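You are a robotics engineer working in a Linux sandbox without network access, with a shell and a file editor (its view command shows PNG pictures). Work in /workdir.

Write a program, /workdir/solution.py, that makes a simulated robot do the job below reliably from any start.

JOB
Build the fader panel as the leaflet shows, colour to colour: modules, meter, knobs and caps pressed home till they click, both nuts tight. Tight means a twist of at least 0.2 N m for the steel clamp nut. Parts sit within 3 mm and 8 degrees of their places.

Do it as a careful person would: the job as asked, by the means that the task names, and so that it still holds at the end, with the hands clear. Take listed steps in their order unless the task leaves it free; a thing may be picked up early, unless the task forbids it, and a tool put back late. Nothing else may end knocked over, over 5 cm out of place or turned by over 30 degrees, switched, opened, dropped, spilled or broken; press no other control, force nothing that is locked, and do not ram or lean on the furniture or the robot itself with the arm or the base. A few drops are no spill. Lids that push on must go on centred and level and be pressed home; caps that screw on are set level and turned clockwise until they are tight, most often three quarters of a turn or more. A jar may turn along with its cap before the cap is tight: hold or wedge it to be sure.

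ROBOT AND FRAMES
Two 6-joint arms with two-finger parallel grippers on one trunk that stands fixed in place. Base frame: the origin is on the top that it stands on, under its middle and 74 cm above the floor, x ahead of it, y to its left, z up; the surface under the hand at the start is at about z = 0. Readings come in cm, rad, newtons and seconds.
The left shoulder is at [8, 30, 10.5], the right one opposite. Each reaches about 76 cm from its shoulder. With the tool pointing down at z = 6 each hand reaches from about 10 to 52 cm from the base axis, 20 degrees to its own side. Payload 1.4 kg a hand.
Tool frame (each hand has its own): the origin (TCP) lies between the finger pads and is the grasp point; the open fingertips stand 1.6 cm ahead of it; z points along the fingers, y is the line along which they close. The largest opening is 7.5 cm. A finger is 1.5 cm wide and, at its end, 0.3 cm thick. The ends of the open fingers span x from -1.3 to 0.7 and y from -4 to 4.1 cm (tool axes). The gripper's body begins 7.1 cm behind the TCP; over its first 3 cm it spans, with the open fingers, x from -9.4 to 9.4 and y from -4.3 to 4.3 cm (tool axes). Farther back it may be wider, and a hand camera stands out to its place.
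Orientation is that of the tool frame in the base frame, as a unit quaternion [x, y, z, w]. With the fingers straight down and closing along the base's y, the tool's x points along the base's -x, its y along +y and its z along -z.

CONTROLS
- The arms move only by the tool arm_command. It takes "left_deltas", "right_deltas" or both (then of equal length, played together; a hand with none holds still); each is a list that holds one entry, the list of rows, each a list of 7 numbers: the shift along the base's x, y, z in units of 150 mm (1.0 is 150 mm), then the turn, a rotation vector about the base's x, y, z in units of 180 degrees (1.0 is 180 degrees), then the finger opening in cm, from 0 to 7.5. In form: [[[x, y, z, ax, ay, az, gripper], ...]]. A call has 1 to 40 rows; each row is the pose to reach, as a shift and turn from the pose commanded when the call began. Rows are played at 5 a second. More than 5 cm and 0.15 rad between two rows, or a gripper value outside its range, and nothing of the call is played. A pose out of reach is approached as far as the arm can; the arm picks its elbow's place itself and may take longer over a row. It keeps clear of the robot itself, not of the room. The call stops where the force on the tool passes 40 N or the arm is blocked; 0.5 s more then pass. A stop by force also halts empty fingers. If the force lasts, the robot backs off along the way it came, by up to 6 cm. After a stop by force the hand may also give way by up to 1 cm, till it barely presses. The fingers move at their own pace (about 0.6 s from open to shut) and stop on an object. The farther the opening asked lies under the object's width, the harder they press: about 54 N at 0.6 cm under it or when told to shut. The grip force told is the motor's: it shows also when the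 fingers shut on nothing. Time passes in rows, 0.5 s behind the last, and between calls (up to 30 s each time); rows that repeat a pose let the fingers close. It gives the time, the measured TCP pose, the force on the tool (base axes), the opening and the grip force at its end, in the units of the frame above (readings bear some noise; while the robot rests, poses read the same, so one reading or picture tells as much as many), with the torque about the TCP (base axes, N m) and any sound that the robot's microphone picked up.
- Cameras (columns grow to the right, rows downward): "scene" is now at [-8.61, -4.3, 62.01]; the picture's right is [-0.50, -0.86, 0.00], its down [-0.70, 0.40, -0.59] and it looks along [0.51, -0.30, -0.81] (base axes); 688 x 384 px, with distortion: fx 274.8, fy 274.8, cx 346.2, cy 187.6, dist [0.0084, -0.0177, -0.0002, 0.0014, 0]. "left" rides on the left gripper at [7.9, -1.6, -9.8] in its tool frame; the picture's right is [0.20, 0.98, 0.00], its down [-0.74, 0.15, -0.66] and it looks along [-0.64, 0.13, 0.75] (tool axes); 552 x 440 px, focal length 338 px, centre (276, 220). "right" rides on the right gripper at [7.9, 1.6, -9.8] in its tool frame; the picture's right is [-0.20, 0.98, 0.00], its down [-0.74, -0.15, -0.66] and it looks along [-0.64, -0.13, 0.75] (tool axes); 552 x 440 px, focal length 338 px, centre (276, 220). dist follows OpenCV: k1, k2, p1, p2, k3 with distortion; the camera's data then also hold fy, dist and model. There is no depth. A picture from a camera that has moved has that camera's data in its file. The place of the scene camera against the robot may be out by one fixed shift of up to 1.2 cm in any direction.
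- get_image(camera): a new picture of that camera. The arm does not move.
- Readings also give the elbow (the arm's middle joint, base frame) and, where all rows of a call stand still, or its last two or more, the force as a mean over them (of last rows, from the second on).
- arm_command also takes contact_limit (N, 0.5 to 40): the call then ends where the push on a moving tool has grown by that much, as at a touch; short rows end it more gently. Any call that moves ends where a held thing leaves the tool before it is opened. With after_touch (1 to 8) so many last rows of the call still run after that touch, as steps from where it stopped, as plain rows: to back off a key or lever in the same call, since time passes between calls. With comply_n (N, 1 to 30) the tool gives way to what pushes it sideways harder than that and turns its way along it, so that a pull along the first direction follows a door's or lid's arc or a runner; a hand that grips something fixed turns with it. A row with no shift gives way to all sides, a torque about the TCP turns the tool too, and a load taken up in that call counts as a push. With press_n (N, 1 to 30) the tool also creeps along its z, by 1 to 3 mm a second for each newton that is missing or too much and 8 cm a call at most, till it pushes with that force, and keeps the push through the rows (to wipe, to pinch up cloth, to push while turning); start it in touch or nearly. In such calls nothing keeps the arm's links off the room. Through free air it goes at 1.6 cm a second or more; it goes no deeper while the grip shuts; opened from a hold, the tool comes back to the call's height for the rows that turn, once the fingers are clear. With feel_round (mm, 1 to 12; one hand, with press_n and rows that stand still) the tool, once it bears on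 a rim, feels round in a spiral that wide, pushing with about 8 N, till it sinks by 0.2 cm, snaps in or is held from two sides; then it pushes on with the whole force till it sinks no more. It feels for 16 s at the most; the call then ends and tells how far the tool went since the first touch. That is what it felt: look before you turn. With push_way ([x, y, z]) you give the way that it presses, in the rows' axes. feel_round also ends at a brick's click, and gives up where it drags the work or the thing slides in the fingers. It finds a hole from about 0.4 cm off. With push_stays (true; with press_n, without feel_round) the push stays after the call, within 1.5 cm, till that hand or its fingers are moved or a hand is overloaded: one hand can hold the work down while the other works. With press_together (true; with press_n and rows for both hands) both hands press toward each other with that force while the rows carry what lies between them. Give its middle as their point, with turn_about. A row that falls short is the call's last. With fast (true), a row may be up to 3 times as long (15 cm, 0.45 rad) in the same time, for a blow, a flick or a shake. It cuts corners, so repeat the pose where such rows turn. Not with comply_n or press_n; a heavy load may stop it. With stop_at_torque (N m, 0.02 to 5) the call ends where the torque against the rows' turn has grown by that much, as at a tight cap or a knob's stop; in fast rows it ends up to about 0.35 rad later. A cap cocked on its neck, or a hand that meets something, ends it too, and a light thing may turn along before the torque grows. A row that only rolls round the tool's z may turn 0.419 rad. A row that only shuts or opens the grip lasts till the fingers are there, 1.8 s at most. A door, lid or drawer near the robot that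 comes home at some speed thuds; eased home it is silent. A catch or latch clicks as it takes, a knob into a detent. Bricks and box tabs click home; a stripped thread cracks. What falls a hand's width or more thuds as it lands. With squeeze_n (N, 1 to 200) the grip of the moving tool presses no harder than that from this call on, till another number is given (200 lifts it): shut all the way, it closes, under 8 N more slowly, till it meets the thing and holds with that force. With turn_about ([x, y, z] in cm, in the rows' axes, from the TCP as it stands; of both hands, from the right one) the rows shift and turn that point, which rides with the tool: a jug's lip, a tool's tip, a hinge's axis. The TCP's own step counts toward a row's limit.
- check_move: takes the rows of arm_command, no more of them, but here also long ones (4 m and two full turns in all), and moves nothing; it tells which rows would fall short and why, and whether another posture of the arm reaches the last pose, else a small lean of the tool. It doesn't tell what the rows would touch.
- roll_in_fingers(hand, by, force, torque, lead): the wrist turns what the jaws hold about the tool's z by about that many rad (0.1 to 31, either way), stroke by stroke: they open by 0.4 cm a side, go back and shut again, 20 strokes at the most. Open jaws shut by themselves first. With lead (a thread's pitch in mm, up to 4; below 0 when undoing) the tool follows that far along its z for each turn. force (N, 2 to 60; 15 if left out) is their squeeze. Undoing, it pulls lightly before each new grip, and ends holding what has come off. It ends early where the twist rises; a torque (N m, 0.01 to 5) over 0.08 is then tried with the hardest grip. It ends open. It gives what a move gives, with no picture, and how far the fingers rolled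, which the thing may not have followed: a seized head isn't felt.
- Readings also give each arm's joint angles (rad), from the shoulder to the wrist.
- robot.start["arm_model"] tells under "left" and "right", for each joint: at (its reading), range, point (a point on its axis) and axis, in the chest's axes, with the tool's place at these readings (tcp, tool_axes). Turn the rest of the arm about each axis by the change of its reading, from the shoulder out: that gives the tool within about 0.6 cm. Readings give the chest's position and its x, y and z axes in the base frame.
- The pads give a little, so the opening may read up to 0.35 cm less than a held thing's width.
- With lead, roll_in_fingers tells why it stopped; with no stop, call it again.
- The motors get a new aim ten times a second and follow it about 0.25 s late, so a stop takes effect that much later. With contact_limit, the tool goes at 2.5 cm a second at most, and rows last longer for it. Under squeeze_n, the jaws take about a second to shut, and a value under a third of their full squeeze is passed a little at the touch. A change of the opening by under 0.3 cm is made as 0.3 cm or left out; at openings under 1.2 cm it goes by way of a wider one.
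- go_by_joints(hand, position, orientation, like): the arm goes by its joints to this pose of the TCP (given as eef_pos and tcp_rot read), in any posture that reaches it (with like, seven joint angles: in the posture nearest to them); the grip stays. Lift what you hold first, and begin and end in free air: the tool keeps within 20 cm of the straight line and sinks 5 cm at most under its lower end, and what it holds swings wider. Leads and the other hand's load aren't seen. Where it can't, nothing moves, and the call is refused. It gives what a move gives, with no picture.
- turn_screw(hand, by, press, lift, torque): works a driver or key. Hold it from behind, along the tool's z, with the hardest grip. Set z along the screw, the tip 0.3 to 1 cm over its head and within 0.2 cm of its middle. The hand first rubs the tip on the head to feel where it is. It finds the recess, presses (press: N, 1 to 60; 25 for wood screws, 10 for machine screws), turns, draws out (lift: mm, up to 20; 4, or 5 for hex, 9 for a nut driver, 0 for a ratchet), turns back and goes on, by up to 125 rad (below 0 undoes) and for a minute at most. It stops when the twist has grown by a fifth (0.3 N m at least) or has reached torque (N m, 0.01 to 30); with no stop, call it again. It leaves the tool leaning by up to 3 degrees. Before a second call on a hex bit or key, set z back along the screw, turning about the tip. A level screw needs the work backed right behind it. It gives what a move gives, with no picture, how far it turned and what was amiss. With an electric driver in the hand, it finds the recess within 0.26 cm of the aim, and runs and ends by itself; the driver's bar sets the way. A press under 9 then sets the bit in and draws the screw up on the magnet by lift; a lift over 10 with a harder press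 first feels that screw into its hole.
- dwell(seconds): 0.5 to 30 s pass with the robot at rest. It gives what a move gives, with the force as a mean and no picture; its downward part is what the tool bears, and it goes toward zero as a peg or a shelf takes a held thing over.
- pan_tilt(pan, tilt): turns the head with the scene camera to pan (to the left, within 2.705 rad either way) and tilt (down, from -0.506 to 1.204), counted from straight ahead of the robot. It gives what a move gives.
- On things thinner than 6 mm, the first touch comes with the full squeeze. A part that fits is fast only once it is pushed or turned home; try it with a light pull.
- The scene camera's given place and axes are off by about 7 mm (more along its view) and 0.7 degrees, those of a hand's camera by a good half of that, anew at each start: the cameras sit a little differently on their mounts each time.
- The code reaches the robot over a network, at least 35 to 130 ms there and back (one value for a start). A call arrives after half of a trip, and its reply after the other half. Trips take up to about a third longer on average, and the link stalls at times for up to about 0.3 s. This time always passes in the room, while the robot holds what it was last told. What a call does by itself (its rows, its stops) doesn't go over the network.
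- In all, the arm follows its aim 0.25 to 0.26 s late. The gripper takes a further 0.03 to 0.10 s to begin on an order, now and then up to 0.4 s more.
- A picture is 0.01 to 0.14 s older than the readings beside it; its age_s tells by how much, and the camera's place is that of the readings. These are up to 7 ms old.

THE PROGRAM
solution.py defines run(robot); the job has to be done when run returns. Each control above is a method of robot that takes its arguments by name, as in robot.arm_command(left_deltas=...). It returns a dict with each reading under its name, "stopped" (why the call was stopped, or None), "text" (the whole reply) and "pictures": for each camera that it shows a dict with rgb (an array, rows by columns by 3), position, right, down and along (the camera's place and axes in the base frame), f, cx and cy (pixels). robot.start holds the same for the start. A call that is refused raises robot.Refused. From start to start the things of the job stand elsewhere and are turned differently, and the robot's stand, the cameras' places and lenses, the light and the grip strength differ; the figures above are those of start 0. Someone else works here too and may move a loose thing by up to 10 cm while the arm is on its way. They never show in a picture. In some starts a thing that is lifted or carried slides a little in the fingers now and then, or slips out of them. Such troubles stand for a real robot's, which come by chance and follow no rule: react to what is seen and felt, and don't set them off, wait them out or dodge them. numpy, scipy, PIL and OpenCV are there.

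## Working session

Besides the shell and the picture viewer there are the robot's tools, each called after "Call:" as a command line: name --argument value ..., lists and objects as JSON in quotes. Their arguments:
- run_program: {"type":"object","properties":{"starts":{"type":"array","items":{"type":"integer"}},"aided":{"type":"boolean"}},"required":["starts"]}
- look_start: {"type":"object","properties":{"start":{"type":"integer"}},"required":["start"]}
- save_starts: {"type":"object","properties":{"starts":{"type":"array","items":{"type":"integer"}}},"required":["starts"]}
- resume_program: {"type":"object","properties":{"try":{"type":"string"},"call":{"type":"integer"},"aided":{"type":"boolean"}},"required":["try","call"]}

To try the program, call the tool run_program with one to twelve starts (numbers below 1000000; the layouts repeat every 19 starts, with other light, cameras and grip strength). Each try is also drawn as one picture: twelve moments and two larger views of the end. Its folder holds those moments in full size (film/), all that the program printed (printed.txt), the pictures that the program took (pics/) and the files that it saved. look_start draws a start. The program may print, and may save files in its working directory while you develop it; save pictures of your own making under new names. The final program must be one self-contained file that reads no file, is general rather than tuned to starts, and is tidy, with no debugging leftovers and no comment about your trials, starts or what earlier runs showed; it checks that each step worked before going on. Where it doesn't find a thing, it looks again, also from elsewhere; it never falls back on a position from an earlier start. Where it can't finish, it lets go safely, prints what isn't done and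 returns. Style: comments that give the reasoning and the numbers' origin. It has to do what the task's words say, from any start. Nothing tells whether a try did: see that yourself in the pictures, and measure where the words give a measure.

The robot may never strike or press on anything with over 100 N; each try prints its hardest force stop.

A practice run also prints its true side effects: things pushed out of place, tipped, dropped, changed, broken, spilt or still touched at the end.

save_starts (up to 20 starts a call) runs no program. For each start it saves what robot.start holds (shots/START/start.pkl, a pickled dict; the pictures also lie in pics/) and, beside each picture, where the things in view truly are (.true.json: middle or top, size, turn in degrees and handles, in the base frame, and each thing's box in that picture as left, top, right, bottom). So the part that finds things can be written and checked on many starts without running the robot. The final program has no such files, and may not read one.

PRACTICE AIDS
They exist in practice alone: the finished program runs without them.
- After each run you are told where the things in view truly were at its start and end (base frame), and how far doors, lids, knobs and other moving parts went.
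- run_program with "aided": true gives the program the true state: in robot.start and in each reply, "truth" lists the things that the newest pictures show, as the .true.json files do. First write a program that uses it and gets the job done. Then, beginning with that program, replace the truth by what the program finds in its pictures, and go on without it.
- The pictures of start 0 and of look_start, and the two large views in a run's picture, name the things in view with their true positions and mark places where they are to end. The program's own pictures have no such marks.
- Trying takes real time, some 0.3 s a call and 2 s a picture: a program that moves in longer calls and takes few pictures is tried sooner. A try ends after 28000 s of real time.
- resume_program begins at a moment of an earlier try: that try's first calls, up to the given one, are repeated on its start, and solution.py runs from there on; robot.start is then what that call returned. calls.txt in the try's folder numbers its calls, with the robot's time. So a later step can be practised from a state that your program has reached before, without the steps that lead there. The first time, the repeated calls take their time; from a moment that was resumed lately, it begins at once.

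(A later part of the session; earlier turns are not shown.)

```bash
cd /workdir; cat src/e_space.py; cat dev/drive.py; cat dev/build.py; cat dev/sum.py; cat solution.py; df -h /workdir | tail -1; free -m
```

```text
from d_arm import *

# ---------------------------------------------------------------------------
# What is in the hand's way, and ways round it.
# ---------------------------------------------------------------------------

BOARD = (-11.6, 20.4, -43.2, 37.2)  # the parts board: x and y bounds in the console's frame


def post_solid(x, y, radius, z0, z1):
    angle = np.arange(8) * np.pi / 4
    return Solid([(x + 1.04 * radius * np.cos(a), y + 1.04 * radius * np.sin(a), z) for a in angle for z in (z0, z1)])


def room_solids(console, leaflet, base=np.eye(4)):
    """Table, board, leaflet, walls and cloth as the scene camera shows them round the console,
    the last three with a centimetre to spare; then the robot's own mast and feet.
    leaflet holds the y bounds of that, in the console's frame."""
    lean = 28 * np.tan(20 * DEG)
    room = [box_solid((BOARD[0], BOARD[2], -5), (BOARD[1], BOARD[3], MAT)),
            Solid([(x, y, z) for y in leaflet for x, z in ((22.0, 0), (40, 0), (22.0 + lean, 28), (40, 28))]),
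            box_solid((42, -100, 0), (60, 100, 90)), box_solid((-60, 65, 0), (60, 90, 90)),
            box_solid((-12, -80, 0), (14, -49, 7))]
    robot = [post_solid(0, 0, radius, 0, top) for radius, top in ((5.5, 6), (3.8, 11), (2.8, 70))]
    for y in (30, -30):
        robot += [box_solid((2.5, y - 10.2, 0), (9.8, y + 10.2, 0.5)), post_solid(6.2, y, 3.8, 0, 13)]
    table = box_solid((-100, -150, -9), (150, 150, 0))
    return [table] + [s.moved(console) for s in room] + [s.moved(base) for s in robot]


@functools.lru_cache(maxsize=32)
def hand_points(opening):
    """Points on the hand (tool frame), and how much room to leave round each."""
    fingers = []
    for z in (TIP, 1.0, 0.5, 0.0, -0.7, -1.4, -2.5, -3.7, -5.0, -6.5):
        far = np.interp(z, (-6.5, -5.0, -3.7, TIP), (-9.2, -8.2, -5.3, -0.54))
        thick = np.interp(z, (-5.1, -1.4, TIP), (2.4, 0.74, 0.28))
        for share in np.linspace(0, 1, min(6, int((0.73 - far) / 0.7) + 2)):
            x, out = 0.73 + share * (far - 0.73), thick + share * (0.28 - thick)
            fingers += [(x, side * (opening / 2 + y), z) for side in (1, -1) for y in (0, out)]
    # The body's size is given for its first 3 cm; the wrist behind it is off the tool's axis.
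    body = [(x, y, -7.1) for x in np.linspace(-9.4, 9.4, 9) for y in np.linspace(-4.3, 4.3, 5)]
    body += [(x, y, -11.5) for x in np.linspace(-9.4, 9.4, 5) for y in (-4.3, 0, 4.3)]
    body += [(x, y, z) for x in (-8.4, -4.4, -0.4) for y in (-4, 0, 4) for z in (-16, -21)]
    return np.array(fingers + body), np.r_[np.zeros(len(fingers)), np.full(len(body), 0.3)]


# The robot keeps a hand off its own body, going by its readings. These spheres on the right hand
# (x, y, z, radius) and the capsules in guard_room match check_move's answers to about 0.5 cm.
FINGER_SPHERES = np.array([(0.3, 0.4, 2.6, 0), (-1.6, 0.5, 0.6, 0.8), (0.4, 0.3, 0.1, 1.2), (0.1, 1.1, -3.9, 1.7),
                           (-0.1, 1.9, -6.4, 1.7), (-2.7, 0.3, -1.7, 1.6), (-4.1, 0.5, -3.6, 2.0),
                           (-3.5, 2.6, -6.9, 1.1), (-6.9, 0.5, -6.3, 3.0)])  # y counts from the pad
HAND_SPHERES = np.array([(-11.2, 6.6, -10, 1.5), (-11.2, -6.6, -10, 1.5), (-0.3, 4, -8.1, 1.2), (-0.3, -4, -8.1, 1.2),
                         (-11.1, 1.8, -11.5, 1.7), (8.2, 2.1, -8, 1.6), (10.5, 1.4, -8.9, 0.2), (8.4, 1.8, -11.1, 2.3),
                         (3.9, 0.9, -13.2, 2.9), (-6, 0.6, -10.4, 4.2)])


def guard_room(chain, q, opening):
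    """How far the hand is from where that guard stops it, at these readings or at each of many."""
    T, axes, (foot, shoulder, elbow, *_) = chain.frames(np.nan_to_num(q))
    finger = FINGER_SPHERES + (0, opening / 2, 0, 0)
    spheres = np.r_[finger, finger * (1, -1, 1, 1), HAND_SPHERES * (1, -np.sign(chain.foot[1]), 1, 1)]
    centres = np.moveaxis(spheres[:, :3] @ np.swapaxes(T[..., :3, :3], -1, -2) + T[..., None, :3, 3], -2, 0)
    foot, outward, up = foot * (1, 1, 0), unit((shoulder - foot) * (1, 1, 0)), unit(elbow - shoulder)
    other = chain.foot * (1, -1, 0)
    # (one end, the way to the other, radius): the mast and its drum; both feet; the other arm,
    # which is parked upright; this arm's shoulder and upper arm
    capsules = [(np.zeros(3), 70 * EZ, 0.3), (np.zeros(3), 4 * EZ, 4.6),
                *((at + (1.5, -8.3, z), 16.6 * EY, 1.7) for at in (foot, other) for z in (0.5, 2, 3.5, 5)),
                (other + 10.6 * EZ, 25 * EZ, 3.0),
                (foot + 10.6 * EZ - outward, 3 * outward, 4.1),
                (shoulder + 1.8 * up - 2.6 * np.cross(np.cross(EZ, outward), up), 24 * up, 4.8)]
    room = np.inf
    for end, along, radius in capsules:
        share = np.clip(((centres - end) * along).sum(-1) / (along * along).sum(-1), 0, 1)
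        distance = np.linalg.norm(centres - end - share[..., None] * along, axis=-1)
        room = np.minimum(room, (distance.T - spheres[:, 3]).min(axis=-1) - radius)
    return room


class Obstacles:
    """Solids gathered for quick tests of many points."""

    def __init__(self, solids):
        self.solids = list(solids)
        self.low = np.array([s.corners.min(axis=0) for s in self.solids])
        self.high = np.array([s.corners.max(axis=0) for s in self.solids])

    def clearance(self, points, pad=0.0, most=3.0):
        """The least distance of the points from the solids, or most if it is more than that."""
        near = ((self.low < points.max(axis=0) + most) & (self.high > points.min(axis=0) - most)).all(axis=1)
        solids = [s for s, is_near in zip(self.solids, near) if is_near]
        if not solids:
            return most
        planes = np.concatenate([s.planes for s in solids])
        first = np.cumsum([0] + [len(s.planes) for s in solids[:-1]])
        distance = np.maximum.reduceat(planes[:, :3] @ points.T + planes[:, 3:], first)
        return min(most, float((distance - pad).min()))

    def room(self, arm, q, opening, load=np.zeros((0, 3))):
        """The clearance of hand, load (points in the tool's frame), elbow and forearm at these readings."""
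        points, pad = hand_points(round(opening, 1))
        joints = apply(arm.model.base, arm.chain.frames(q)[2][2:4])
        forearm = joints[0] + np.linspace(0, 1, 4)[:, None] * (joints[1] - joints[0])
        return min(self.clearance(apply(arm.model.tool(q), np.r_[points, load]), np.r_[pad, np.zeros(len(load))]),
                   self.clearance(forearm, 4.5, 8.0), guard_room(arm.chain, q, opening))

    def admit(self, T, opening, margin):
        """Whether the hand fits in at T, also if it is off sideways by margin."""
        points, pad = hand_points(round(opening, 1))
        points = apply(T, points) + margin * np.array([EX, EY, -EX, -EY])[:, None]
        return self.clearance(points.reshape(-1, 3), np.tile(pad, 4), 0.5) > 0.1


def arm_solids(arm):
    """An arm as boxes, for the other one to keep away from and to know what it hides."""
    joints = arm.chain.frames(arm.q)[2]
    cube = np.array(list(itertools.product((-4, 4), repeat=3)))
    ends = [joints[1], joints[2], joints[3], apply(arm.tool, (-4.4, 0, -14))]
    links = [Solid(np.r_[a + cube, b + cube]) for a, b in zip(ends, ends[1:])]
    return links + [Solid(apply(arm.tool, hand_points(round(arm.opening, 1))[0])[::3])]


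def raised(arm, q, height, way=EZ):
    """Readings with the TCP moved that far up, or along another way. The fingers lean outward
    as far as is needed to keep the wrist off its end and the elbow from stretching."""
    T = shifted(arm.model.tool(q), height * way)
    outward = unit((T[:3, 3] - arm.chain.foot) * (1, 1, 0))
    poses = pose(T[:3, 3], rotation(np.outer(np.arange(0, 50, 0.5) * DEG, np.cross(outward, EZ))) @ T[:3, :3])
    readings = np.nan_to_num(arm.model.rough_readings(poses))
    good = ((readings[:, 3] < arm.chain.range[3, 1] - 0.05) & (readings[:, 2] > min(q[2] - 0.02, 0.5))
            & (arm.chain.overbend(readings) < arm.chain.overbend(q) + 0.01) & (np.abs(readings - q).max(axis=1) < 0.7))
    return arm.chain.within(arm.model.readings(poses[np.argmax(good)]), 0.04) if good.any() else q


SLANTS = EZ + rotation(np.outer(np.arange(8) * np.pi / 4, EZ))[:, 0]


def way_out(arm, q, room):
    """Readings that lead up from q in steps of 2 cm, at a slant where that gives more room."""
    path = [q]
    for _ in range(6):
        def merit(step):
            return -np.inf if step is path[-1] else min(room(step), 2.5)

        step = raised(arm, path[-1], 2)
        if merit(step) < 2.2:
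            slanted = max((raised(arm, path[-1], 2, way) for way in SLANTS), key=merit)
            step = slanted if merit(slanted) > merit(step) + 0.3 else step
        path.append(step)
    return path


def plan_way(arm, goal, opening, solids, shunned, least=0):
    """Three paths of readings that lead to the goal (readings): up, across by the joints, and down.

    The fingers end with that opening. The way across also keeps out of the shunned solids.
    Up and down are at least that many steps long. None if no free way is found.
    """
    near, everything = Obstacles(solids), Obstacles(solids + shunned)
    load = arm.load.points if arm.load else np.zeros((0, 3))

    def room(q):
        return everything.room(arm, q, max(arm.opening, opening), load)

    def free(a, b, margin):
        n = int(np.abs(b - a) @ (45, 35, 30, 22, 22, 14) / 2.5) + 1
        order = np.argsort(np.abs(np.arange(n + 1) - n / 2))
        return all(room(a + (b - a) * k / n) >= margin for k in order)

    rise = way_out(arm, arm.here, lambda q: near.room(arm, q, arm.opening, load))
    fall = way_out(arm, goal, lambda q: near.room(arm, q, arm.opening if arm.load else opening, load))
    rooms, random = [[room(q) for q in path] for path in (rise, fall)], np.random.default_rng(least)
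    for margin in (2.0, 1.0, 0.3):
        for up, down in sorted(itertools.product(range(least, 7), repeat=2), key=sum):
            if min(rooms[0][up], rooms[1][down]) < margin:
                continue
            start, end = rise[up], fall[down]
            vias = [arm.chain.within((start + end) / 2 + random.normal(size=6) * (0.3, 0.3, 0.3, 0.2, 0.2, 0.6), 0.05)
                    for _ in range(30 if min(up, down) >= 3 and abs(up - down) in (0, 3) else 0)]
            across = [end] if free(start, end, margin) else next(
                ([via, via, end] for via in vias if free(start, via, margin) and free(via, end, margin)), None)
            if across:
                return rise[1:up + 1], across, fall[:down][::-1]
    return None


DOWN = np.diag([-1.0, 1.0, -1.0])  # the tool's axes with the fingers down and the camera looking along +x


def tool_pose(position, yaw=0.0, tilt=0.0):
    """Fingers down, the camera looking towards yaw; a tilt swings the fingertips that way."""
    return pose(position, rotation(yaw * EZ) @ rotation(-tilt * EY) @ DOWN)


def turned(R, count):
    """A rotation, turned about the vertical in count equal steps."""
    return rotation(np.outer(np.arange(count) * 2 * np.pi / count, EZ)) @ R
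import sys; sys.path[:0]=['/workdir/dev','/workdir/src']
from j_job import *
import base, pickle, traceback, json, copyreg, os
np.set_printoptions(precision=2,suppress=True,linewidth=200,legacy='1.25')
def extra(r): return [l for l in r['text'].split('\n') if not l.startswith(('left_','right_','left joints','right joints','chest','head ','time','stops so far','stopped in'))]
KINDS={k.name:k for k in (MODULE,METER,BAR,NUT,KNOB,FADER,KEY)}
class P(pickle.Pickler):
    def persistent_id(s,o):
        if isinstance(o,Kind): return ('kind',o.name)
        if isinstance(o,Rec): return ('robot',)
        if isinstance(o,Picture): return ('pic',o.camera)
        if isinstance(o,(Shape,Fit)): return ('none',)
class U(pickle.Unpickler):
    def find_class(s,m,n): return super().find_class('j_job' if m=='i_job' else m,n)
    def persistent_load(s,p): return KINDS[p[1]] if p[0]=='kind' else s.robot if p[0]=='robot' else None
def load_snap(path,R=None):
    u=U(open(path,'rb')); u.robot=R; job=u.load(); B=job.bench; B.frame=CONSOLE.moved(B.console)
    for t in B.things: t.shape=t.kind.shapes[t.colour]; t.views=[]
    for t in B.things:
        if t.seated and t.kind is not NUT: t.pose[2,3]=t.kind.seat
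    B.rebuild()
    if not hasattr(B,'leaflet'): B.leaflet=(-30,20)
    if not hasattr(job.planner,'failed'): job.planner.failed=[]
    for s in getattr(job,'nuts',[]): s.turns=getattr(s,'turns',0)
    for a in job.arms:
        if a.load: a.load.thing.shape=a.load.thing.kind.shapes[a.load.thing.colour]
    if not hasattr(job,'done'):
        job.farther={}; job.nuts=[]; job.tight=False; job.done=set()
        for a in job.arms: a.clicks=0; del a.model.sightings[12:]
        for st in STEPS:
            for p in st:
                if any(t.seated and t.kind is p[0] and t.colour==p[1] for t in B.things): job.done.add(p)
    return job
class Rec:
    def __init__(s,robot,n=0): s.r=robot; s.start=robot.start; s.Refused=robot.Refused; s.n=n; s.truth={}; s.t=0; base.REC=s
    def snapshot(s,job,name):
        keep=[a.reply for a in job.arms]
        for a in job.arms: a.reply={k:v for k,v in a.reply.items() if k!='pictures'}
        with open(f'snap_{s.n}.pkl','wb') as f: P(f).dump(job)
        say('=====',name,'cpu',round(time.process_time()))
        if name==open('/workdir/dev/stop.txt').read().strip(): raise Trouble('dev stop')
    def __getattr__(s,name):
        f=getattr(s.r,name)
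        def g(**kw):
            s.n+=1; r=f(**kw); s.t=r.get('time_s',s.t)
            for t in r.get('truth') or []: s.truth[t['name']]=t
            if name not in('get_image','check_move') and (extra(r) or r['stopped']): say('   !',name,r['stopped'],extra(r))
            return r
        return g
_look=Scout.look
def look(self,arm,*a,**k):
    p=_look(self,arm,*a,**k)
    with open('looks.pkl','ab') as f: pickle.dump(dict(n=self.robot.n,hand=arm.hand,camera=p.camera,mount=arm.model.mount,opening=arm.opening,anchored=p.anchored,console=self.bench.console,q=arm.q,force=arm.force,
        load=arm.load and (arm.load.thing.kind.name,arm.load.thing.colour,arm.load.hold,arm.load.usual),things=[(t.kind.name,t.colour,t.pose,t.seated,t.doubt) for t in self.bench.things]),f)
    return p
Scout.look=look
_cmd=Arm.command
def command(self,aims,free=True,**o):
    rec=dict(n=self.robot.n,hand=self.hand,aim0=self.aim.copy(),q0=self.q.copy(),side0=self.side.copy(),aims=np.array(aims),free=free,known=self.aim_known,leads=self.leads.copy(),t0=self.robot.t,o=o)
    r=_cmd(self,aims,free,**o); rec.update(q1=self.q.copy(),t1=self.robot.t,force=self.force,tau=self.chain.weight_torque(self.q),stopped=r['stopped'])
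    with open('moves.pkl','ab') as f: pickle.dump(rec,f)
    return r
Arm.command=command
def run(robot):
    R=Rec(robot)
    if robot.start['time_s']<1: job=Job(R)
    else:
        run,n,*rest=open('/workdir/dev/resume.txt').read().split(); R.n=int(n); job=load_snap(f'/workdir/runs/{run}/snap_{n}.pkl',R)
        if rest:
            import importlib; Job.work=importlib.import_module(rest[0]).experiment
    try:
        try: job.work()
        except Trouble as t: say('STOPPED',t,traceback.format_exc()); print('STOPPED',t)
        job.withdraw()
        say('UNDONE',job.undone(),'cpu',round(time.process_time())); print('UNDONE',job.undone())
    except Exception: say(traceback.format_exc()); print(traceback.format_exc()[-600:])
"""Concatenates src/*.py into one file: build.py [out]"""
import glob,re,sys,ast
head=open('/workdir/src/HEAD.txt').read()
parts=[]
for f in sorted(glob.glob('/workdir/src/?_*.py')):
    lines=[l for l in open(f).read().split('\n') if not l.rstrip().endswith('# DEV') and not re.match(r'from ._\w+ import \*',l)]
    parts.append('\n'.join(lines).strip('\n'))
text=head+'\n'+'\n\n\n'.join(parts)+'\n'
text=text.replace('            self.survey()\n        for step','        self.survey()\n        for step')
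ast.parse(text)
assert 'say(' not in text and 'DEV' not in text and 'snapshot' not in text
open(sys.argv[1] if len(sys.argv)>1 else '/workdir/built.py','w').write(text); print(len(text.split('\n')),'lines')
"""sum.py RUNPREFIX : one-paragraph summary of each try"""
import sys,glob,re
for d in sorted(glob.glob(f'/workdir/runs/{sys.argv[1]}*'),key=lambda d:int(d.split('start')[1])):
    try: L=open(d+'/dev.txt').read().split('\n')
    except OSError: continue
    n=lambda w: sum(w in l for l in L)
    print(d.split('/')[-1],'|',L[-2][:90],'| dips',n('## dip'),'confirm',n(' confirm'),'lay',n('lay down'),'aims',n('  aim'),'thud',n('thud'),'stops',n('stopped in row'),'short',n('out of reach'),'sweeps',n(' sweep'))
    if len(sys.argv)<3:
        part=''
        for l in L:
            if '=====' in l: part=l.split('=====')[1].split('cpu')[0]
            if 'TROUBLE' in l or 'STOPPED' in l or 'Error' in l: print('     ',l[:130],'<',part)
import os; os.environ['OPENBLAS_NUM_THREADS']='1'
import sys; sys.path[:0]=['/workdir/dev','/workdir/src']
from drive import run
/dev/vda        252G  2.5G   79G   4% /
               total        used        free      shared  buff/cache   available
Mem:            3984         347        3514          13         343        3637
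Swap:              0           0           0
```

```bash
cd /workdir; rm -rf dev/src_042; cp -r src dev/src_042; python3 dev/build.py; python3 -m pyflakes built.py 2>&1 | head; cat dev/stop.txt
```

```text
2920 lines
python3.13: No module named pyflakes
none
```

Call:
run_program --starts '[35,36,37,19,21,27,43,42]'

```text
start 35: the program ran to its end; ended at 2692 s after 1476 calls; force stops 0; side effects: none; picture: runs/042_start35/film.png
truly, at the start (base frame, cm): module clamp bar middle [46.5, -13.5, 2.3], turned -90.0 degrees; red channel module middle [29.5, -36.5, 3.1], turned -90.0 degrees; red gain knob middle [14.3, -24.4, 0.9], turned -22.0 degrees; red fader cap middle [13.1, 16.8, 0.7], turned 59.0 degrees; red square keycap middle [36.0, 31.8, 0.6], turned -60.0 degrees; yellow channel module middle [29.5, -44.5, 3.1], turned -90.0 degrees; yellow gain knob middle [48.0, 2.1, 1.9], turned -88.0 degrees; yellow fader cap middle [28.6, -55.9, 1.7], turned -121.0 degrees; yellow square keycap middle [43.4, -52.4, 1.6], turned -159.0 degrees; blue channel module middle [29.5, 11.5, 3.1], turned -90.0 degrees; blue fader cap middle [48.0, -52.7, 1.7], turned -65.0 degrees; blue square keycap middle [39.8, 27.1, 0.6], turned 36.0 degrees; green channel module middle [29.5, 3.5, 3.1], turned -90.0 degrees; green gain knob middle [31.0, 28.6, 0.9], turned 9.0 degrees; green fader cap middle [40.9, -40.7, 1.7], turned -13.0 degrees; green square keycap middle [10.5, 11.3, 0.6], turned 9.0 degrees
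truly, at the end (base frame, cm): module clamp bar middle [38.4, -13.5, 5.2], turned -90.0 degrees; red channel module middle [30.0, -7.2, 4.1], turned -90.0 degrees; red gain knob middle [35.3, -7.2, 5.8], turned -30.0 degrees; red fader cap middle [13.1, 16.8, 0.7], turned 59.0 degrees; red square keycap middle [36.0, 31.8, 0.6], turned -60.0 degrees; yellow channel module middle [30.0, -11.4, 4.1], turned -90.0 degrees; yellow gain knob middle [47.9, 10.2, 1.9], turned -89.0 degrees; yellow fader cap middle [28.6, -55.9, 1.7], turned -121.0 degrees; yellow square keycap middle [43.4, -52.4, 1.6], turned -159.0 degrees; blue channel module middle [30.0, -15.6, 4.1], turned -90.0 degrees; blue gain knob middle [35.3, -15.6, 5.8], turned -50.0 degrees; blue fader cap middle [48.0, -52.7, 1.7], turned -65.0 degrees; blue square keycap middle [39.8, 27.1, 0.6], turned 36.0 degrees; green channel module middle [30.0, -19.8, 4.1], turned -90.0 degrees; green gain knob middle [35.3, -19.8, 5.8], turned -47.0 degrees; green fader cap middle [40.9, -40.7, 1.7], turned -13.0 degrees
STOPPED the leaflet's next step can't be begun
UNDONE ['yellow knob', 'red fader cap', 'yellow fader cap', 'blue fader cap', 'green fader cap', 'red keycap', 'yellow keycap', 'blue keycap', 'green keycap']

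start 36: the program ran to its end; ended at 1724 s after 1310 calls; force stops 0; side effects: none; picture: runs/042_start36/film.png
truly, at the start (base frame, cm): module clamp bar middle [46.5, -8.5, 2.3], turned -90.0 degrees; red channel module middle [29.5, -31.5, 3.1], turned -90.0 degrees; red gain knob middle [22.4, -50.6, 1.9], turned -32.0 degrees; red fader cap middle [7.9, 18.0, 0.7], turned -141.0 degrees; red square keycap middle [38.4, 30.0, 1.0], turned 69.0 degrees; yellow channel module middle [29.5, -39.5, 3.1], turned -90.0 degrees; yellow gain knob middle [44.2, 26.7, 1.9], turned 86.0 degrees; yellow fader cap middle [47.8, -30.8, 1.7], turned -54.0 degrees; yellow square keycap middle [48.7, -48.5, 1.6], turned -16.0 degrees; blue channel module middle [29.5, 16.5, 3.1], turned -90.0 degrees; blue fader cap middle [36.8, -45.8, 1.7], turned 58.0 degrees; blue square keycap middle [44.1, 16.6, 1.6], turned -121.0 degrees; green channel module middle [29.5, 8.5, 3.1], turned -90.0 degrees; green gain knob middle [36.5, 21.8, 1.9], turned -139.0 degrees; green square keycap middle [20.8, 22.0, 1.6], turned 68.0 degrees; needle meter middle [45.7, -25.5, 2.8], turned -90.0 degrees
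truly, at the end (base frame, cm): module clamp bar middle [38.3, -8.6, 5.2], turned -90.0 degrees; red channel module middle [30.0, -2.2, 4.1], turned -90.0 degrees; red gain knob middle [35.3, -2.2, 5.8], turned 57.0 degrees; red fader cap middle [27.4, -2.2, 5.6], turned -89.0 degrees; red square keycap middle [23.3, -2.2, 5.5], turned 89.0 degrees; yellow channel module middle [30.0, -6.4, 4.1], turned -90.0 degrees; yellow gain knob middle [35.3, -6.4, 5.8], turned 116.0 degrees; yellow fader cap middle [27.4, -6.4, 5.6], turned 91.0 degrees; yellow square keycap middle [23.3, -6.4, 5.5], turned -1.0 degrees; blue channel module middle [30.0, -10.6, 4.1], turned -90.0 degrees; blue gain knob middle [35.3, -10.6, 5.8], turned 133.0 degrees; blue fader cap middle [27.4, -10.6, 5.6], turned 91.0 degrees; blue square keycap middle [23.3, -10.6, 5.5], turned 1.0 degrees; green channel module middle [30.0, -14.8, 4.1], turned -90.0 degrees; green gain knob middle [35.3, -14.8, 5.8], turned -109.0 degrees; green fader cap middle [27.4, -14.8, 5.6], turned 89.0 degrees
UNDONE []

start 37: the program ran to its end; ended at 1908 s after 1405 calls; force stops 0; side effects: none; picture: runs/042_start37/film.png
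truly, at the start (base frame, cm): module clamp bar middle [46.5, -13.5, 2.3], turned -90.0 degrees; red channel module middle [29.5, -36.5, 3.1], turned -90.0 degrees; red gain knob middle [26.4, -52.6, 1.9], turned -148.0 degrees; red fader cap middle [15.0, -3.5, 0.7], turned 83.0 degrees; red square keycap middle [38.2, 21.8, 1.6], turned -92.0 degrees; yellow channel module middle [29.5, -44.5, 3.1], turned -90.0 degrees; yellow gain knob middle [36.3, 25.7, 0.9], turned -111.0 degrees; yellow fader cap middle [42.9, -15.1, 1.7], turned 150.0 degrees; yellow square keycap middle [46.6, -48.5, 1.6], turned 82.0 degrees; blue channel module middle [29.5, 11.5, 3.1], turned -90.0 degrees; blue fader cap middle [43.3, -41.4, 1.7], turned 32.0 degrees; blue square keycap middle [52.0, 19.0, 1.0], turned -12.0 degrees; green channel module middle [29.5, 3.5, 3.1], turned -90.0 degrees; green gain knob middle [30.3, 29.1, 0.9], turned -85.0 degrees; green fader cap middle [49.4, -41.8, 1.7], turned 113.0 degrees; green square keycap middle [6.2, 12.2, 0.6], turned -20.0 degrees
truly, at the end (base frame, cm): module clamp bar middle [38.4, -13.5, 5.2], turned -90.0 degrees; red channel module middle [30.0, -7.2, 4.1], turned -90.0 degrees; red gain knob middle [35.3, -7.2, 5.8], turned -148.0 degrees; red fader cap middle [27.4, -7.2, 5.6], turned 90.0 degrees; red square keycap middle [23.3, -7.2, 5.5], turned 180.0 degrees; yellow channel module middle [30.0, -11.4, 4.1], turned -90.0 degrees; yellow gain knob middle [35.3, -11.4, 5.8], turned -1.0 degrees; yellow fader cap middle [27.4, -11.4, 5.6], turned -91.0 degrees; yellow square keycap middle [23.3, -11.4, 5.5], turned 179.0 degrees; blue channel module middle [30.0, -15.6, 4.1], turned -90.0 degrees; blue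 gain knob middle [35.3, -15.6, 5.8], turned -102.0 degrees; blue fader cap middle [27.4, -15.6, 5.6], turned 90.0 degrees; blue square keycap middle [23.3, -15.6, 5.5], turned 89.0 degrees; green channel module middle [30.0, -19.8, 4.1], turned -90.0 degrees; green gain knob middle [35.3, -19.8, 5.8], turned -139.0 degrees; green fader cap middle [27.4, -19.8, 5.6], turned -91.0 degrees
UNDONE []

start 19: the program ran to its end; ended at 4505 s after 2496 calls; force stops 0; side effects: none; picture: runs/042_start19/film.png
truly, at the start (base frame, cm): module clamp bar middle [46.5, -13.5, 2.3], turned -90.0 degrees; red channel module middle [29.5, -36.5, 3.1], turned -90.0 degrees; red gain knob middle [16.8, -53.8, 0.8], turned 94.0 degrees; red fader cap middle [11.9, 7.9, 0.7], turned -85.0 degrees; red square keycap middle [41.9, 7.6, 1.6], turned -147.0 degrees; yellow channel module middle [29.5, -44.5, 3.1], turned -90.0 degrees; yellow gain knob middle [44.8, 24.9, 0.9], turned 49.0 degrees; yellow fader cap middle [44.4, -56.1, 1.7], turned 49.0 degrees; yellow square keycap middle [49.9, -54.8, 1.6], turned -16.0 degrees; blue channel module middle [29.5, 11.5, 3.1], turned -90.0 degrees; blue fader cap middle [46.7, -39.7, 1.7], turned 44.0 degrees; blue square keycap middle [45.6, 19.5, 1.6], turned 130.0 degrees; green channel module middle [29.5, 3.5, 3.1], turned -90.0 degrees; green gain knob middle [47.0, 12.1, 1.9], turned -18.0 degrees; green fader cap middle [40.3, -52.6, 1.7], turned 116.0 degrees; green square keycap middle [22.9, 20.4, 1.6], turned -57.0 degrees
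truly, at the end (base frame, cm): module clamp bar middle [38.3, -13.6, 5.2], turned -90.0 degrees; red channel module middle [30.0, -7.2, 4.1], turned -90.0 degrees; red gain knob middle [16.8, -53.8, 0.8], turned 94.0 degrees; red fader cap middle [11.9, 7.9, 0.7], turned -85.0 degrees; red square keycap middle [41.9, 7.6, 1.6], turned -147.0 degrees; yellow channel module middle [30.0, -11.4, 4.1], turned -90.0 degrees; yellow gain knob middle [44.8, 24.9, 0.9], turned 49.0 degrees; yellow fader cap middle [44.4, -56.1, 1.7], turned 49.0 degrees; yellow square keycap middle [49.9, -54.8, 1.6], turned -16.0 degrees; blue channel module middle [30.0, -15.6, 4.1], turned -90.0 degrees; blue gain knob middle [16.7, -42.5, 0.9], turned -103.0 degrees; blue fader cap middle [46.7, -39.7, 1.7], turned 44.0 degrees; blue square keycap middle [45.6, 19.5, 1.6], turned 130.0 degrees; green channel module middle [30.0, -19.8, 4.1], turned -90.0 degrees; green gain knob middle [47.0, 12.1, 1.9], turned -18.0 degrees; green fader cap middle [40.3, -52.6, 1.7], turned 116.0 degrees
STOPPED the leaflet's next step can't be begun
UNDONE ['nut', 'red knob', 'yellow knob', 'blue knob', 'green knob', 'red fader cap', 'yellow fader cap', 'blue fader cap', 'green fader cap', 'red keycap', 'yellow keycap', 'blue keycap', 'green keycap', 'tightening the nuts']

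start 21: the program ran to its end; ended at 1625 s after 1206 calls; force stops 0; side effects: none; picture: runs/042_start21/film.png
truly, at the start (base frame, cm): module clamp bar middle [46.5, -13.5, 2.3], turned -90.0 degrees; red channel module middle [29.5, -36.5, 3.1], turned -90.0 degrees; red fader cap middle [11.5, 4.8, 0.7], turned -144.0 degrees; red square keycap middle [30.0, 23.2, 1.6], turned -96.0 degrees; yellow channel module middle [29.5, -44.5, 3.1], turned -90.0 degrees; yellow gain knob middle [40.3, 22.0, 1.9], turned -115.0 degrees; yellow fader cap middle [39.0, -49.3, 1.7], turned -99.0 degrees; yellow square keycap middle [49.3, -39.1, 1.6], turned -57.0 degrees; blue channel module middle [29.5, 11.5, 3.1], turned -90.0 degrees; blue fader cap middle [40.9, -45.8, 1.7], turned -57.0 degrees; blue square keycap middle [34.1, 33.1, 0.6], turned -16.0 degrees; green channel module middle [29.5, 3.5, 3.1], turned -90.0 degrees; green gain knob middle [47.1, 26.0, 0.9], turned -156.0 degrees; green fader cap middle [46.1, -54.2, 1.7], turned 69.0 degrees; green square keycap middle [7.0, 6.9, 0.6], turned -108.0 degrees; needle meter middle [45.7, -30.5, 2.8], turned -90.0 degrees
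truly, at the end (base frame, cm): module clamp bar middle [38.4, -13.5, 5.2], turned 90.0 degrees; red channel module middle [30.0, -7.2, 4.1], turned -90.0 degrees; red gain knob middle [35.3, -7.2, 5.8], turned 168.0 degrees; red fader cap middle [27.4, -7.2, 5.6], turned -90.0 degrees; red square keycap middle [23.3, -7.2, 5.5], turned -90.0 degrees; yellow channel module middle [30.0, -11.4, 4.1], turned -90.0 degrees; yellow gain knob middle [35.3, -11.4, 5.8], turned 170.0 degrees; yellow fader cap middle [27.4, -11.4, 5.6], turned -89.0 degrees; yellow square keycap middle [23.3, -11.4, 5.5], turned 1.0 degrees; blue channel module middle [30.0, -15.6, 4.1], turned -90.0 degrees; blue gain knob middle [35.3, -15.6, 5.8], turned 112.0 degrees; blue fader cap middle [27.4, -15.6, 5.6], turned -90.0 degrees; blue square keycap middle [23.3, -15.6, 5.5], turned 179.0 degrees; green channel module middle [30.0, -19.8, 4.1], turned -90.0 degrees; green gain knob middle [35.3, -19.8, 5.8], turned 98.0 degrees; green fader cap middle [27.4, -19.8, 5.6], turned 89.0 degrees
UNDONE []

start 27: the program ran to its end; ended at 1839 s after 1293 calls; force stops 0; side effects: none; picture: runs/042_start27/film.png
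truly, at the start (base frame, cm): module clamp bar middle [46.5, -3.5, 2.3], turned -90.0 degrees; red channel module middle [29.5, -26.5, 3.1], turned -90.0 degrees; red fader cap middle [3.0, 11.0, 0.7], turned 0.0 degrees; red square keycap middle [38.6, 39.6, 0.6], turned -26.0 degrees; yellow channel module middle [29.5, -34.5, 3.1], turned -90.0 degrees; yellow gain knob middle [40.2, 34.8, 0.9], turned 9.0 degrees; yellow fader cap middle [32.1, -39.8, 1.7], turned 171.0 degrees; yellow square keycap middle [40.3, -45.3, 1.6], turned 94.0 degrees; blue channel module middle [29.5, 21.5, 3.1], turned -90.0 degrees; blue fader cap middle [47.7, -44.3, 1.7], turned 1.0 degrees; blue square keycap middle [33.1, 29.1, 1.6], turned -180.0 degrees; green channel module middle [29.5, 13.5, 3.1], turned -90.0 degrees; green gain knob middle [46.6, 29.5, 1.9], turned -94.0 degrees; green fader cap middle [37.0, -44.5, 1.7], turned -9.0 degrees; green square keycap middle [15.8, 13.5, 0.6], turned 73.0 degrees; needle meter middle [45.5, -25.3, 2.8], turned 81.0 degrees
truly, at the end (base frame, cm): module clamp bar middle [38.3, -3.5, 5.2], turned -90.0 degrees; red channel module middle [30.0, 2.8, 4.1], turned -90.0 degrees; red gain knob middle [35.3, 2.8, 5.8], turned 108.0 degrees; red fader cap middle [27.4, 2.8, 5.6], turned -89.0 degrees; red square keycap middle [23.3, 2.8, 5.5], turned -179.0 degrees; yellow channel module middle [30.0, -1.4, 4.1], turned -90.0 degrees; yellow gain knob middle [35.3, -1.4, 5.8], turned 143.0 degrees; yellow fader cap middle [27.4, -1.4, 5.6], turned -91.0 degrees; yellow square keycap middle [23.3, -1.4, 5.5], turned -91.0 degrees; blue channel module middle [30.0, -5.6, 4.1], turned -90.0 degrees; blue gain knob middle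 [35.3, -5.6, 5.8], turned 127.0 degrees; blue fader cap middle [27.4, -5.6, 5.6], turned 90.0 degrees; blue square keycap middle [23.3, -5.6, 5.5], turned 90.0 degrees; green channel module middle [30.0, -9.8, 4.1], turned -90.0 degrees; green gain knob middle [35.3, -9.8, 5.8], turned -94.0 degrees; green fader cap middle [27.4, -9.8, 5.6], turned 90.0 degrees
UNDONE []

start 43: the program ran to its end; ended at 1894 s after 1320 calls; force stops 0; side effects: none; picture: runs/042_start43/film.png
truly, at the start (base frame, cm): module clamp bar middle [46.5, -3.5, 2.3], turned -90.0 degrees; red channel module middle [29.5, -26.5, 3.1], turned -90.0 degrees; red gain knob middle [14.9, -23.2, 0.9], turned 130.0 degrees; red fader cap middle [13.0, 10.6, 0.7], turned -169.0 degrees; red square keycap middle [43.5, 39.8, 0.6], turned -150.0 degrees; yellow channel module middle [34.4, -39.7, 3.1], turned -22.0 degrees; yellow gain knob middle [40.6, 15.5, 1.9], turned -87.0 degrees; yellow fader cap middle [42.9, -13.5, 1.7], turned -160.0 degrees; yellow square keycap middle [42.2, -47.7, 1.0], turned -111.0 degrees; blue channel module middle [29.5, 21.5, 3.1], turned -90.0 degrees; blue gain knob middle [14.4, -19.4, 0.9], turned -130.0 degrees; blue fader cap middle [46.9, -30.8, 1.7], turned 34.0 degrees; blue square keycap middle [40.6, 21.8, 1.6], turned -75.0 degrees; green channel module middle [29.5, 13.5, 3.1], turned -90.0 degrees; green gain knob middle [41.6, 35.2, 0.9], turned -103.0 degrees; green fader cap middle [52.4, -45.6, 0.7], turned -151.0 degrees
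truly, at the end (base frame, cm): module clamp bar middle [38.3, -3.4, 5.2], turned -90.0 degrees; red channel module middle [30.0, 2.8, 4.1], turned -90.0 degrees; red gain knob middle [35.3, 2.8, 5.8], turned -51.0 degrees; red fader cap middle [27.4, 2.8, 5.6], turned -90.0 degrees; red square keycap middle [23.3, 2.8, 5.5], turned -180.0 degrees; yellow channel module middle [30.0, -1.4, 4.1], turned -90.0 degrees; yellow gain knob middle [35.3, -1.4, 5.8], turned -86.0 degrees; yellow fader cap middle [27.4, -1.4, 5.6], turned -90.0 degrees; yellow square keycap middle [23.3, -1.4, 5.5], turned 88.0 degrees; blue channel module middle [30.0, -5.6, 4.1], turned -90.0 degrees; blue gain knob middle [35.3, -5.6, 5.8], turned -129.0 degrees; blue fader cap middle [27.4, -5.6, 5.6], turned 90.0 degrees; blue square keycap middle [23.3, -5.6, 5.5], turned -91.0 degrees; green channel module middle [30.0, -9.8, 4.1], turned -90.0 degrees; green gain knob middle [35.3, -9.8, 5.8], turned -118.0 degrees; green fader cap middle [27.4, -9.8, 5.6], turned -91.0 degrees
UNDONE []

start 42: the program ran to its end; ended at 1877 s after 1324 calls; force stops 0; side effects: none; picture: runs/042_start42/film.png
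truly, at the start (base frame, cm): module clamp bar middle [46.5, -8.5, 2.3], turned -90.0 degrees; red channel module middle [30.5, -29.4, 3.1], turned 93.0 degrees; red gain knob middle [13.9, -23.8, 0.9], turned 28.0 degrees; red fader cap middle [13.0, 16.6, 0.7], turned 77.0 degrees; red square keycap middle [51.4, 15.1, 1.0], turned -77.0 degrees; yellow channel module middle [29.5, -39.5, 3.1], turned -90.0 degrees; yellow gain knob middle [47.9, 19.9, 1.9], turned -8.0 degrees; yellow fader cap middle [41.5, -35.2, 1.7], turned -80.0 degrees; yellow square keycap middle [48.0, -37.7, 1.6], turned 107.0 degrees; blue channel module middle [29.5, 16.5, 3.1], turned -90.0 degrees; blue fader cap middle [46.5, -42.0, 1.7], turned 86.0 degrees; blue square keycap middle [30.1, 38.5, 0.6], turned 12.0 degrees; green channel module middle [29.5, 8.5, 3.1], turned -90.0 degrees; green gain knob middle [50.2, 25.8, 1.9], turned 106.0 degrees; green fader cap middle [41.9, -48.8, 1.7], turned -43.0 degrees; green square keycap middle [16.8, 7.3, 1.0], turned 4.0 degrees
truly, at the end (base frame, cm): module clamp bar middle [38.4, -8.5, 5.2], turned 90.0 degrees; red channel module middle [30.0, -2.2, 4.1], turned -90.0 degrees; red gain knob middle [35.3, -2.2, 5.8], turned 89.0 degrees; red fader cap middle [27.4, -2.2, 5.6], turned 91.0 degrees; red square keycap middle [23.3, -2.2, 5.5], turned 179.0 degrees; yellow channel module middle [30.0, -6.4, 4.1], turned -90.0 degrees; yellow gain knob middle [35.3, -6.4, 5.8], turned 139.0 degrees; yellow fader cap middle [27.4, -6.4, 5.6], turned -90.0 degrees; yellow square keycap middle [23.3, -6.4, 5.5], turned -89.0 degrees; blue channel module middle [30.0, -10.6, 4.1], turned -90.0 degrees; blue gain knob middle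 [35.3, -10.6, 5.8], turned -83.0 degrees; blue fader cap middle [27.4, -10.6, 5.6], turned 90.0 degrees; blue square keycap middle [23.3, -10.6, 5.5], turned -179.0 degrees; green channel module middle [30.0, -14.8, 4.1], turned -90.0 degrees; green gain knob middle [35.3, -14.8, 5.8], turned 76.0 degrees; green fader cap middle [27.4, -14.8, 5.6], turned -90.0 degrees
UNDONE []
```

```bash
cd /workdir; python3 dev/sum.py 042
```

```text
042_start19 | 2496 4505s UNDONE ['nut', 'red knob', 'yellow knob', 'blue knob', 'green knob', 'red fader | dips 11 confirm 7 lay 1 aims 26 thud 0 stops 1 short 0 sweeps 44
      191 275s TROUBLE the blue module has left the fingers <  blue module 
      313 535s TROUBLE the blue module is nowhere to be seen <  blue module 
      467 874s TROUBLE the blue module is nowhere to be seen <  blue module 
      640 1245s TROUBLE the blue module is nowhere to be seen <  blue module 
      803 1576s TROUBLE the blue module is nowhere to be seen <  blue module 
      819 1599s TROUBLE the fingers didn't get the green module as planned <  green module 
      1327 2312s TROUBLE the nut is nowhere to be seen <  None nut 
      1439 2545s TROUBLE the fingers didn't get the nut as planned <  None nut 
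      1585 2810s TROUBLE the nut is nowhere to be seen <  None nut 
      1724 3059s TROUBLE the nut is nowhere to be seen <  None nut 
      1855 3306s TROUBLE the nut is nowhere to be seen <  None nut 
      2150 3884s TROUBLE the nut is nowhere to be seen <  None nut 
      2275 4122s TROUBLE the nut is nowhere to be seen <  None nut 
      2374 4297s TROUBLE the nut is nowhere to be seen <  None nut 
      2455 4434s TROUBLE the nut is nowhere to be seen <  None nut 
      2494 4500s TROUBLE the nut is nowhere to be seen <  None nut 
      2494 4500s STOPPED the leaflet's next step can't be begun Traceback (most recent call last): <  None nut 
042_start21 | 1206 1625s UNDONE [] cpu 98 | dips 23 confirm 20 lay 3 aims 59 thud 0 stops 0 short 0 sweeps 2
042_start27 | 1293 1839s UNDONE [] cpu 101 | dips 21 confirm 20 lay 3 aims 48 thud 0 stops 0 short 0 sweeps 2
042_start35 | 1476 2692s UNDONE ['yellow knob', 'red fader cap', 'yellow fader cap', 'blue fader cap', ' | dips 13 confirm 11 lay 3 aims 34 thud 0 stops 0 short 0 sweeps 13
      597 938s TROUBLE the nut is nowhere to be seen <  None nut 
      730 1204s TROUBLE the nut is nowhere to be seen <  None nut 
      831 1403s TROUBLE the fingers didn't get the nut as planned <  None nut 
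      970 1687s TROUBLE the nut is nowhere to be seen <  None nut 
      1006 1757s TROUBLE the fingers didn't get the nut as planned <  None nut 
      1263 2154s TROUBLE no sure way to take the yellow knob <  yellow knob 
      1276 2205s TROUBLE no sure way to take the yellow knob <  yellow knob 
      1292 2254s TROUBLE no sure way to take the yellow knob <  yellow knob 
      1305 2296s TROUBLE no sure way to take the yellow knob <  yellow knob 
      1321 2342s TROUBLE no sure way to take the yellow knob <  yellow knob 
      1415 2509s TROUBLE no sure way to take the yellow knob <  yellow knob 
      1431 2554s TROUBLE no sure way to take the yellow knob <  yellow knob 
      1445 2597s TROUBLE no sure way to take the yellow knob <  yellow knob 
      1460 2640s TROUBLE no sure way to take the yellow knob <  yellow knob 
      1474 2684s TROUBLE no sure way to take the yellow knob <  yellow knob 
      1474 2684s STOPPED the leaflet's next step can't be begun Traceback (most recent call last): <  yellow knob 
042_start36 | 1310 1724s UNDONE [] cpu 121 | dips 27 confirm 20 lay 3 aims 67 thud 0 stops 0 short 0 sweeps 0
      1025 1269s TROUBLE the fingers didn't get the green fader cap as planned <  green fader cap 
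      1073 1371s TROUBLE the fingers didn't get the green fader cap as planned <  green fader cap 
042_start37 | 1405 1908s UNDONE [] cpu 144 | dips 21 confirm 20 lay 7 aims 61 thud 0 stops 0 short 0 sweeps 0
      881 1162s TROUBLE the yellow knob sits too badly in the fingers <  yellow knob 
042_start42 | 1324 1877s UNDONE [] cpu 153 | dips 26 confirm 20 lay 5 aims 63 thud 0 stops 0 short 0 sweeps 0
      1095 1453s TROUBLE the fingers didn't get the red keycap as planned <  red keycap 
042_start43 | 1320 1894s UNDONE [] cpu 170 | dips 26 confirm 20 lay 7 aims 61 thud 0 stops 3 short 0 sweeps 0
      326 440s TROUBLE the clamp bar has left the fingers <  None clamp bar 
      501 723s TROUBLE the nut has shifted in the fingers <  None nut 
      1023 1419s TROUBLE the green fader cap has left the fingers <  green fader cap 
      1042 1468s TROUBLE the fingers didn't get the green fader cap as planned <  green fader cap 
      1082 1570s TROUBLE the green fader cap isn't seen in the fingers <  green fader cap 
      1083 1571s TROUBLE in freeing the green fader cap has left the fingers <  green fader cap 
```

```bash
cd /workdir; grep -nE "=====|plan|lay down|TROUBLE|survey|gripped|!|inspect|sweep|at pick" runs/042_start19/dev.txt | cut -c1-260 | sed -n 1,110p
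```

```text
38:102 179s survey [('meter', [30.9, -55.3, 3.2], 0.23), ('blue module', [28.4, 9.6, 3.1], 0.09), ('green module', [28.5, 1.6, 3.1], 0.12), ('red module', [28.5, -38.5, 3.1], 0.19), ('clamp bar', [45.5, -15.4, 2.2], 0.24), ('yellow module', [28.5, -46.4, 3.1],
39:102 179s ===== red module cpu 21
40:102 179s  plan red module [ 28.5  -38.51   3.05] 0 0.19 True ('right', True, 0.3, 0, 4.15)
42:105 186s  plan red module [ 28.52 -38.41   3.15] 0 0.09 True ('right', True, 0.0, 0, 4.15)
43:111 192s  at pick [ 0.    0.05 -0.08] [ 1.6 -0.7 -0.5]
44:112 193s  gripped 2.53 2.55
56:134 213s    ! arm_command None ['heard: snap']
62:141 218s ===== yellow module cpu 23
63:141 218s  plan yellow module [ 28.53 -46.43   3.18] 0 0.3 True ('right', True, 0.0, 0, 4.15)
65:144 226s  plan yellow module [ 28.54 -46.55   3.15] 0 0.13 True ('right', True, 0.0, 0, 4.15)
66:148 230s  at pick [0.01 0.01 0.02] [-0.8  0.8 -0.1]
67:149 230s  gripped 2.53 2.55
80:172 251s    ! arm_command None ['heard: snap']
86:179 257s ===== blue module cpu 24
87:179 257s  plan blue module [28.45  9.62  3.05] 0 0.09 True ('right', True, 0.8, 12, 4.15)
89:182 262s  plan blue module [28.46  9.65  3.17] 0 0.06 True ('right', True, 0.9, 12, 4.15)
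90:185 266s  at pick [-0.13 -0.   -0.01] [3.17 4.98 0.9 ]
91:186 267s  gripped 2.53 2.55
94:191 275s    ! arm_command stopped in row 13 (right hand): the held thing left the tool; the commanded pose is now the measured one []
95:191 275s TROUBLE the blue module has left the fingers
96:191 275s  inspect [ 32.85 -12.34   1.  ]
97:191 275s  sweep 0 [28.46  9.65  3.17]
102:209 307s  inspect [36.77 -2.34  1.5 ]
104:213 314s  inspect [36.95 -2.87  1.5 ]
106:216 322s  inspect [25.41 -1.96  1.5 ]
108:219 328s  sweep 1 [28.46  9.65  3.17]
123:264 427s  inspect [33.68 -0.64  1.5 ]
124:264 427s  sweep 2 [28.46  9.65  3.17]
140:313 535s TROUBLE the blue module is nowhere to be seen
141:313 535s  inspect [34.7  -0.07  1.5 ]
143:316 541s  inspect [25.41  0.97  1.5 ]
144:316 541s  inspect [34.92  1.74  1.5 ]
145:316 541s  inspect [29.19 -1.2   1.5 ]
147:319 547s  inspect [37.81  2.85  1.5 ]
149:322 553s  inspect [37.81  2.85  1.5 ]
151:325 559s  inspect [29.19 -1.2   1.5 ]
152:325 559s  inspect [36.6  -0.97  1.5 ]
154:328 565s  sweep 0 [28.46  9.65  3.17]
159:340 589s  inspect [37.22 -2.13  1.5 ]
161:343 597s  inspect [40.03 -4.85  1.5 ]
163:346 603s  inspect [25.6  -2.22  1.5 ]
165:349 611s  inspect [40.03 -4.85  1.5 ]
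167:352 618s  sweep 1 [28.46  9.65  3.17]
185:409 741s  sweep 2 [28.46  9.65  3.17]
203:467 874s TROUBLE the blue module is nowhere to be seen
204:467 874s  inspect [36.24 -1.65  1.5 ]
206:470 881s  inspect [32.64 -2.78  1.5 ]
208:473 887s  inspect [24.13 -2.14  1.5 ]
210:476 894s  inspect [25.36 -1.85  1.5 ]
212:479 901s  inspect [37.15 -3.14  1.5 ]
214:482 908s  inspect [32.64 -2.78  1.5 ]
216:485 915s  inspect [29.01 -2.51  1.5 ]
218:488 922s  sweep 0 [28.46  9.65  3.17]
223:502 948s  inspect [39.37 -0.45  1.5 ]
225:505 956s  inspect [39.37 -0.45  1.5 ]
227:508 963s  inspect [28.61 -3.68  1.5 ]
229:511 970s  sweep 1 [28.46  9.65  3.17]
248:571 1096s  inspect [33.03  2.99  1.5 ]
250:574 1105s  inspect [35.31 -5.65  1.5 ]
252:577 1112s  inspect [35.31 -5.65  1.5 ]
254:580 1118s  inspect [33.03  2.99  1.5 ]
256:583 1124s  sweep 2 [28.46  9.65  3.17]
273:640 1245s TROUBLE the blue module is nowhere to be seen
274:640 1245s  inspect [36.92 -2.36  1.5 ]
276:643 1250s  inspect [33.51 -4.18  1.5 ]
278:646 1256s  inspect [33.51 -4.18  1.5 ]
280:649 1262s  inspect [36.92 -2.36  1.5 ]
282:652 1268s  inspect [27.2  -2.61  1.5 ]
284:655 1275s  inspect [25.54 -1.83  1.5 ]
286:658 1282s  inspect [28.83 -1.98  1.5 ]
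288:661 1289s  inspect [24.01 -1.86  1.5 ]
290:664 1296s  sweep 0 [28.46  9.65  3.17]
296:682 1329s  inspect [32.93 -0.2   1.5 ]
297:682 1329s  sweep 1 [28.46  9.65  3.17]
315:740 1441s  inspect [40.95 -3.21  1.5 ]
317:743 1448s  inspect [35.15  2.52  1.5 ]
318:743 1448s  sweep 2 [28.46  9.65  3.17]
337:803 1576s TROUBLE the blue module is nowhere to be seen
338:803 1576s ===== green module cpu 217
339:803 1576s  plan green module [28.49  1.88  3.05] 0 0.22 True ('right', True, 0.1, 0, 4.15)
341:809 1588s  plan green module [28.49  1.93  3.13] 0 0.11 True ('right', True, 0.0, 0, 4.15)
342:814 1594s  at pick [-0.33 -0.42  0.13] [0.1 1.  2. ]
343:819 1599s TROUBLE the fingers didn't get the green module as planned
344:819 1599s  inspect [28.49  1.93  3.13]
346:822 1605s  plan green module [28.55  1.95  3.08] 0 0.15 True ('right', True, 0.5, 0, 3.52)
348:825 1612s  plan green module [28.5   2.2   3.04] 0 0.18 True ('right', True, 0.3, 0, 3.52)
349:830 1618s  at pick [-0.05 -0.1  -0.12] [1.2 2.2 2.5]
350:831 1619s  gripped 1.95 1.92
363:852 1638s    ! arm_command None ['heard: snap']
369:859 1643s ===== blue module cpu 222
370:859 1643s  inspect [25.93  0.68  1.5 ]
372:862 1650s  inspect [35.56  0.69  1.5 ]
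374:865 1657s  inspect [26.33 -4.35  1.5 ]
376:868 1664s  inspect [28.08 -3.77  1.5 ]
378:870 1669s  inspect [36.43 -4.66  1.5 ]
380:873 1675s  inspect [35.02 -4.27  1.5 ]
382:876 1682s  plan blue module [33.33 -2.15  3.23] 1 0.29 True ('right', True, 0.7, 0, 3.52)
384:879 1691s  plan blue module [33.34 -2.1   3.12] 1 0.23 True ('right', True, 0.3, 0, 3.52)
385:883 1695s  at pick [ 0.02 -0.02  0.06] [-2.5 -1.1 -1.9]
386:884 1696s  gripped 1.95 1.92
415:927 1728s    ! arm_command None ['heard: snap']
421:934 1734s ===== None meter cpu 232
422:934 1734s  plan meter [ 31.52 -55.26   2.74] 0 0.29 True ('right', True, 0.3, 0, 6.76)
424:937 1741s  plan meter [ 30.92 -55.36   3.05] 0 0.22 True ('right', True, 0.0, 0, 6.76)
425:943 1748s  at pick [ 0.12 -0.13  0.15] [-1.3  0.8 -1.6]
426:944 1749s  gripped 5.11 5.16
437:961 1766s    ! arm_command None ['heard: snap']
443:968 1771s ===== None clamp bar cpu 234
444:968 1771s  plan clamp bar [ 45.48 -15.4    2.24] 0 0.06 True ('right', True, 0.6, 0, 3.6)
446:971 1778s  plan clamp bar [ 45.48 -15.36   2.23] 0 0.02 True ('right', True, 0.3, 0, 3.6)
```

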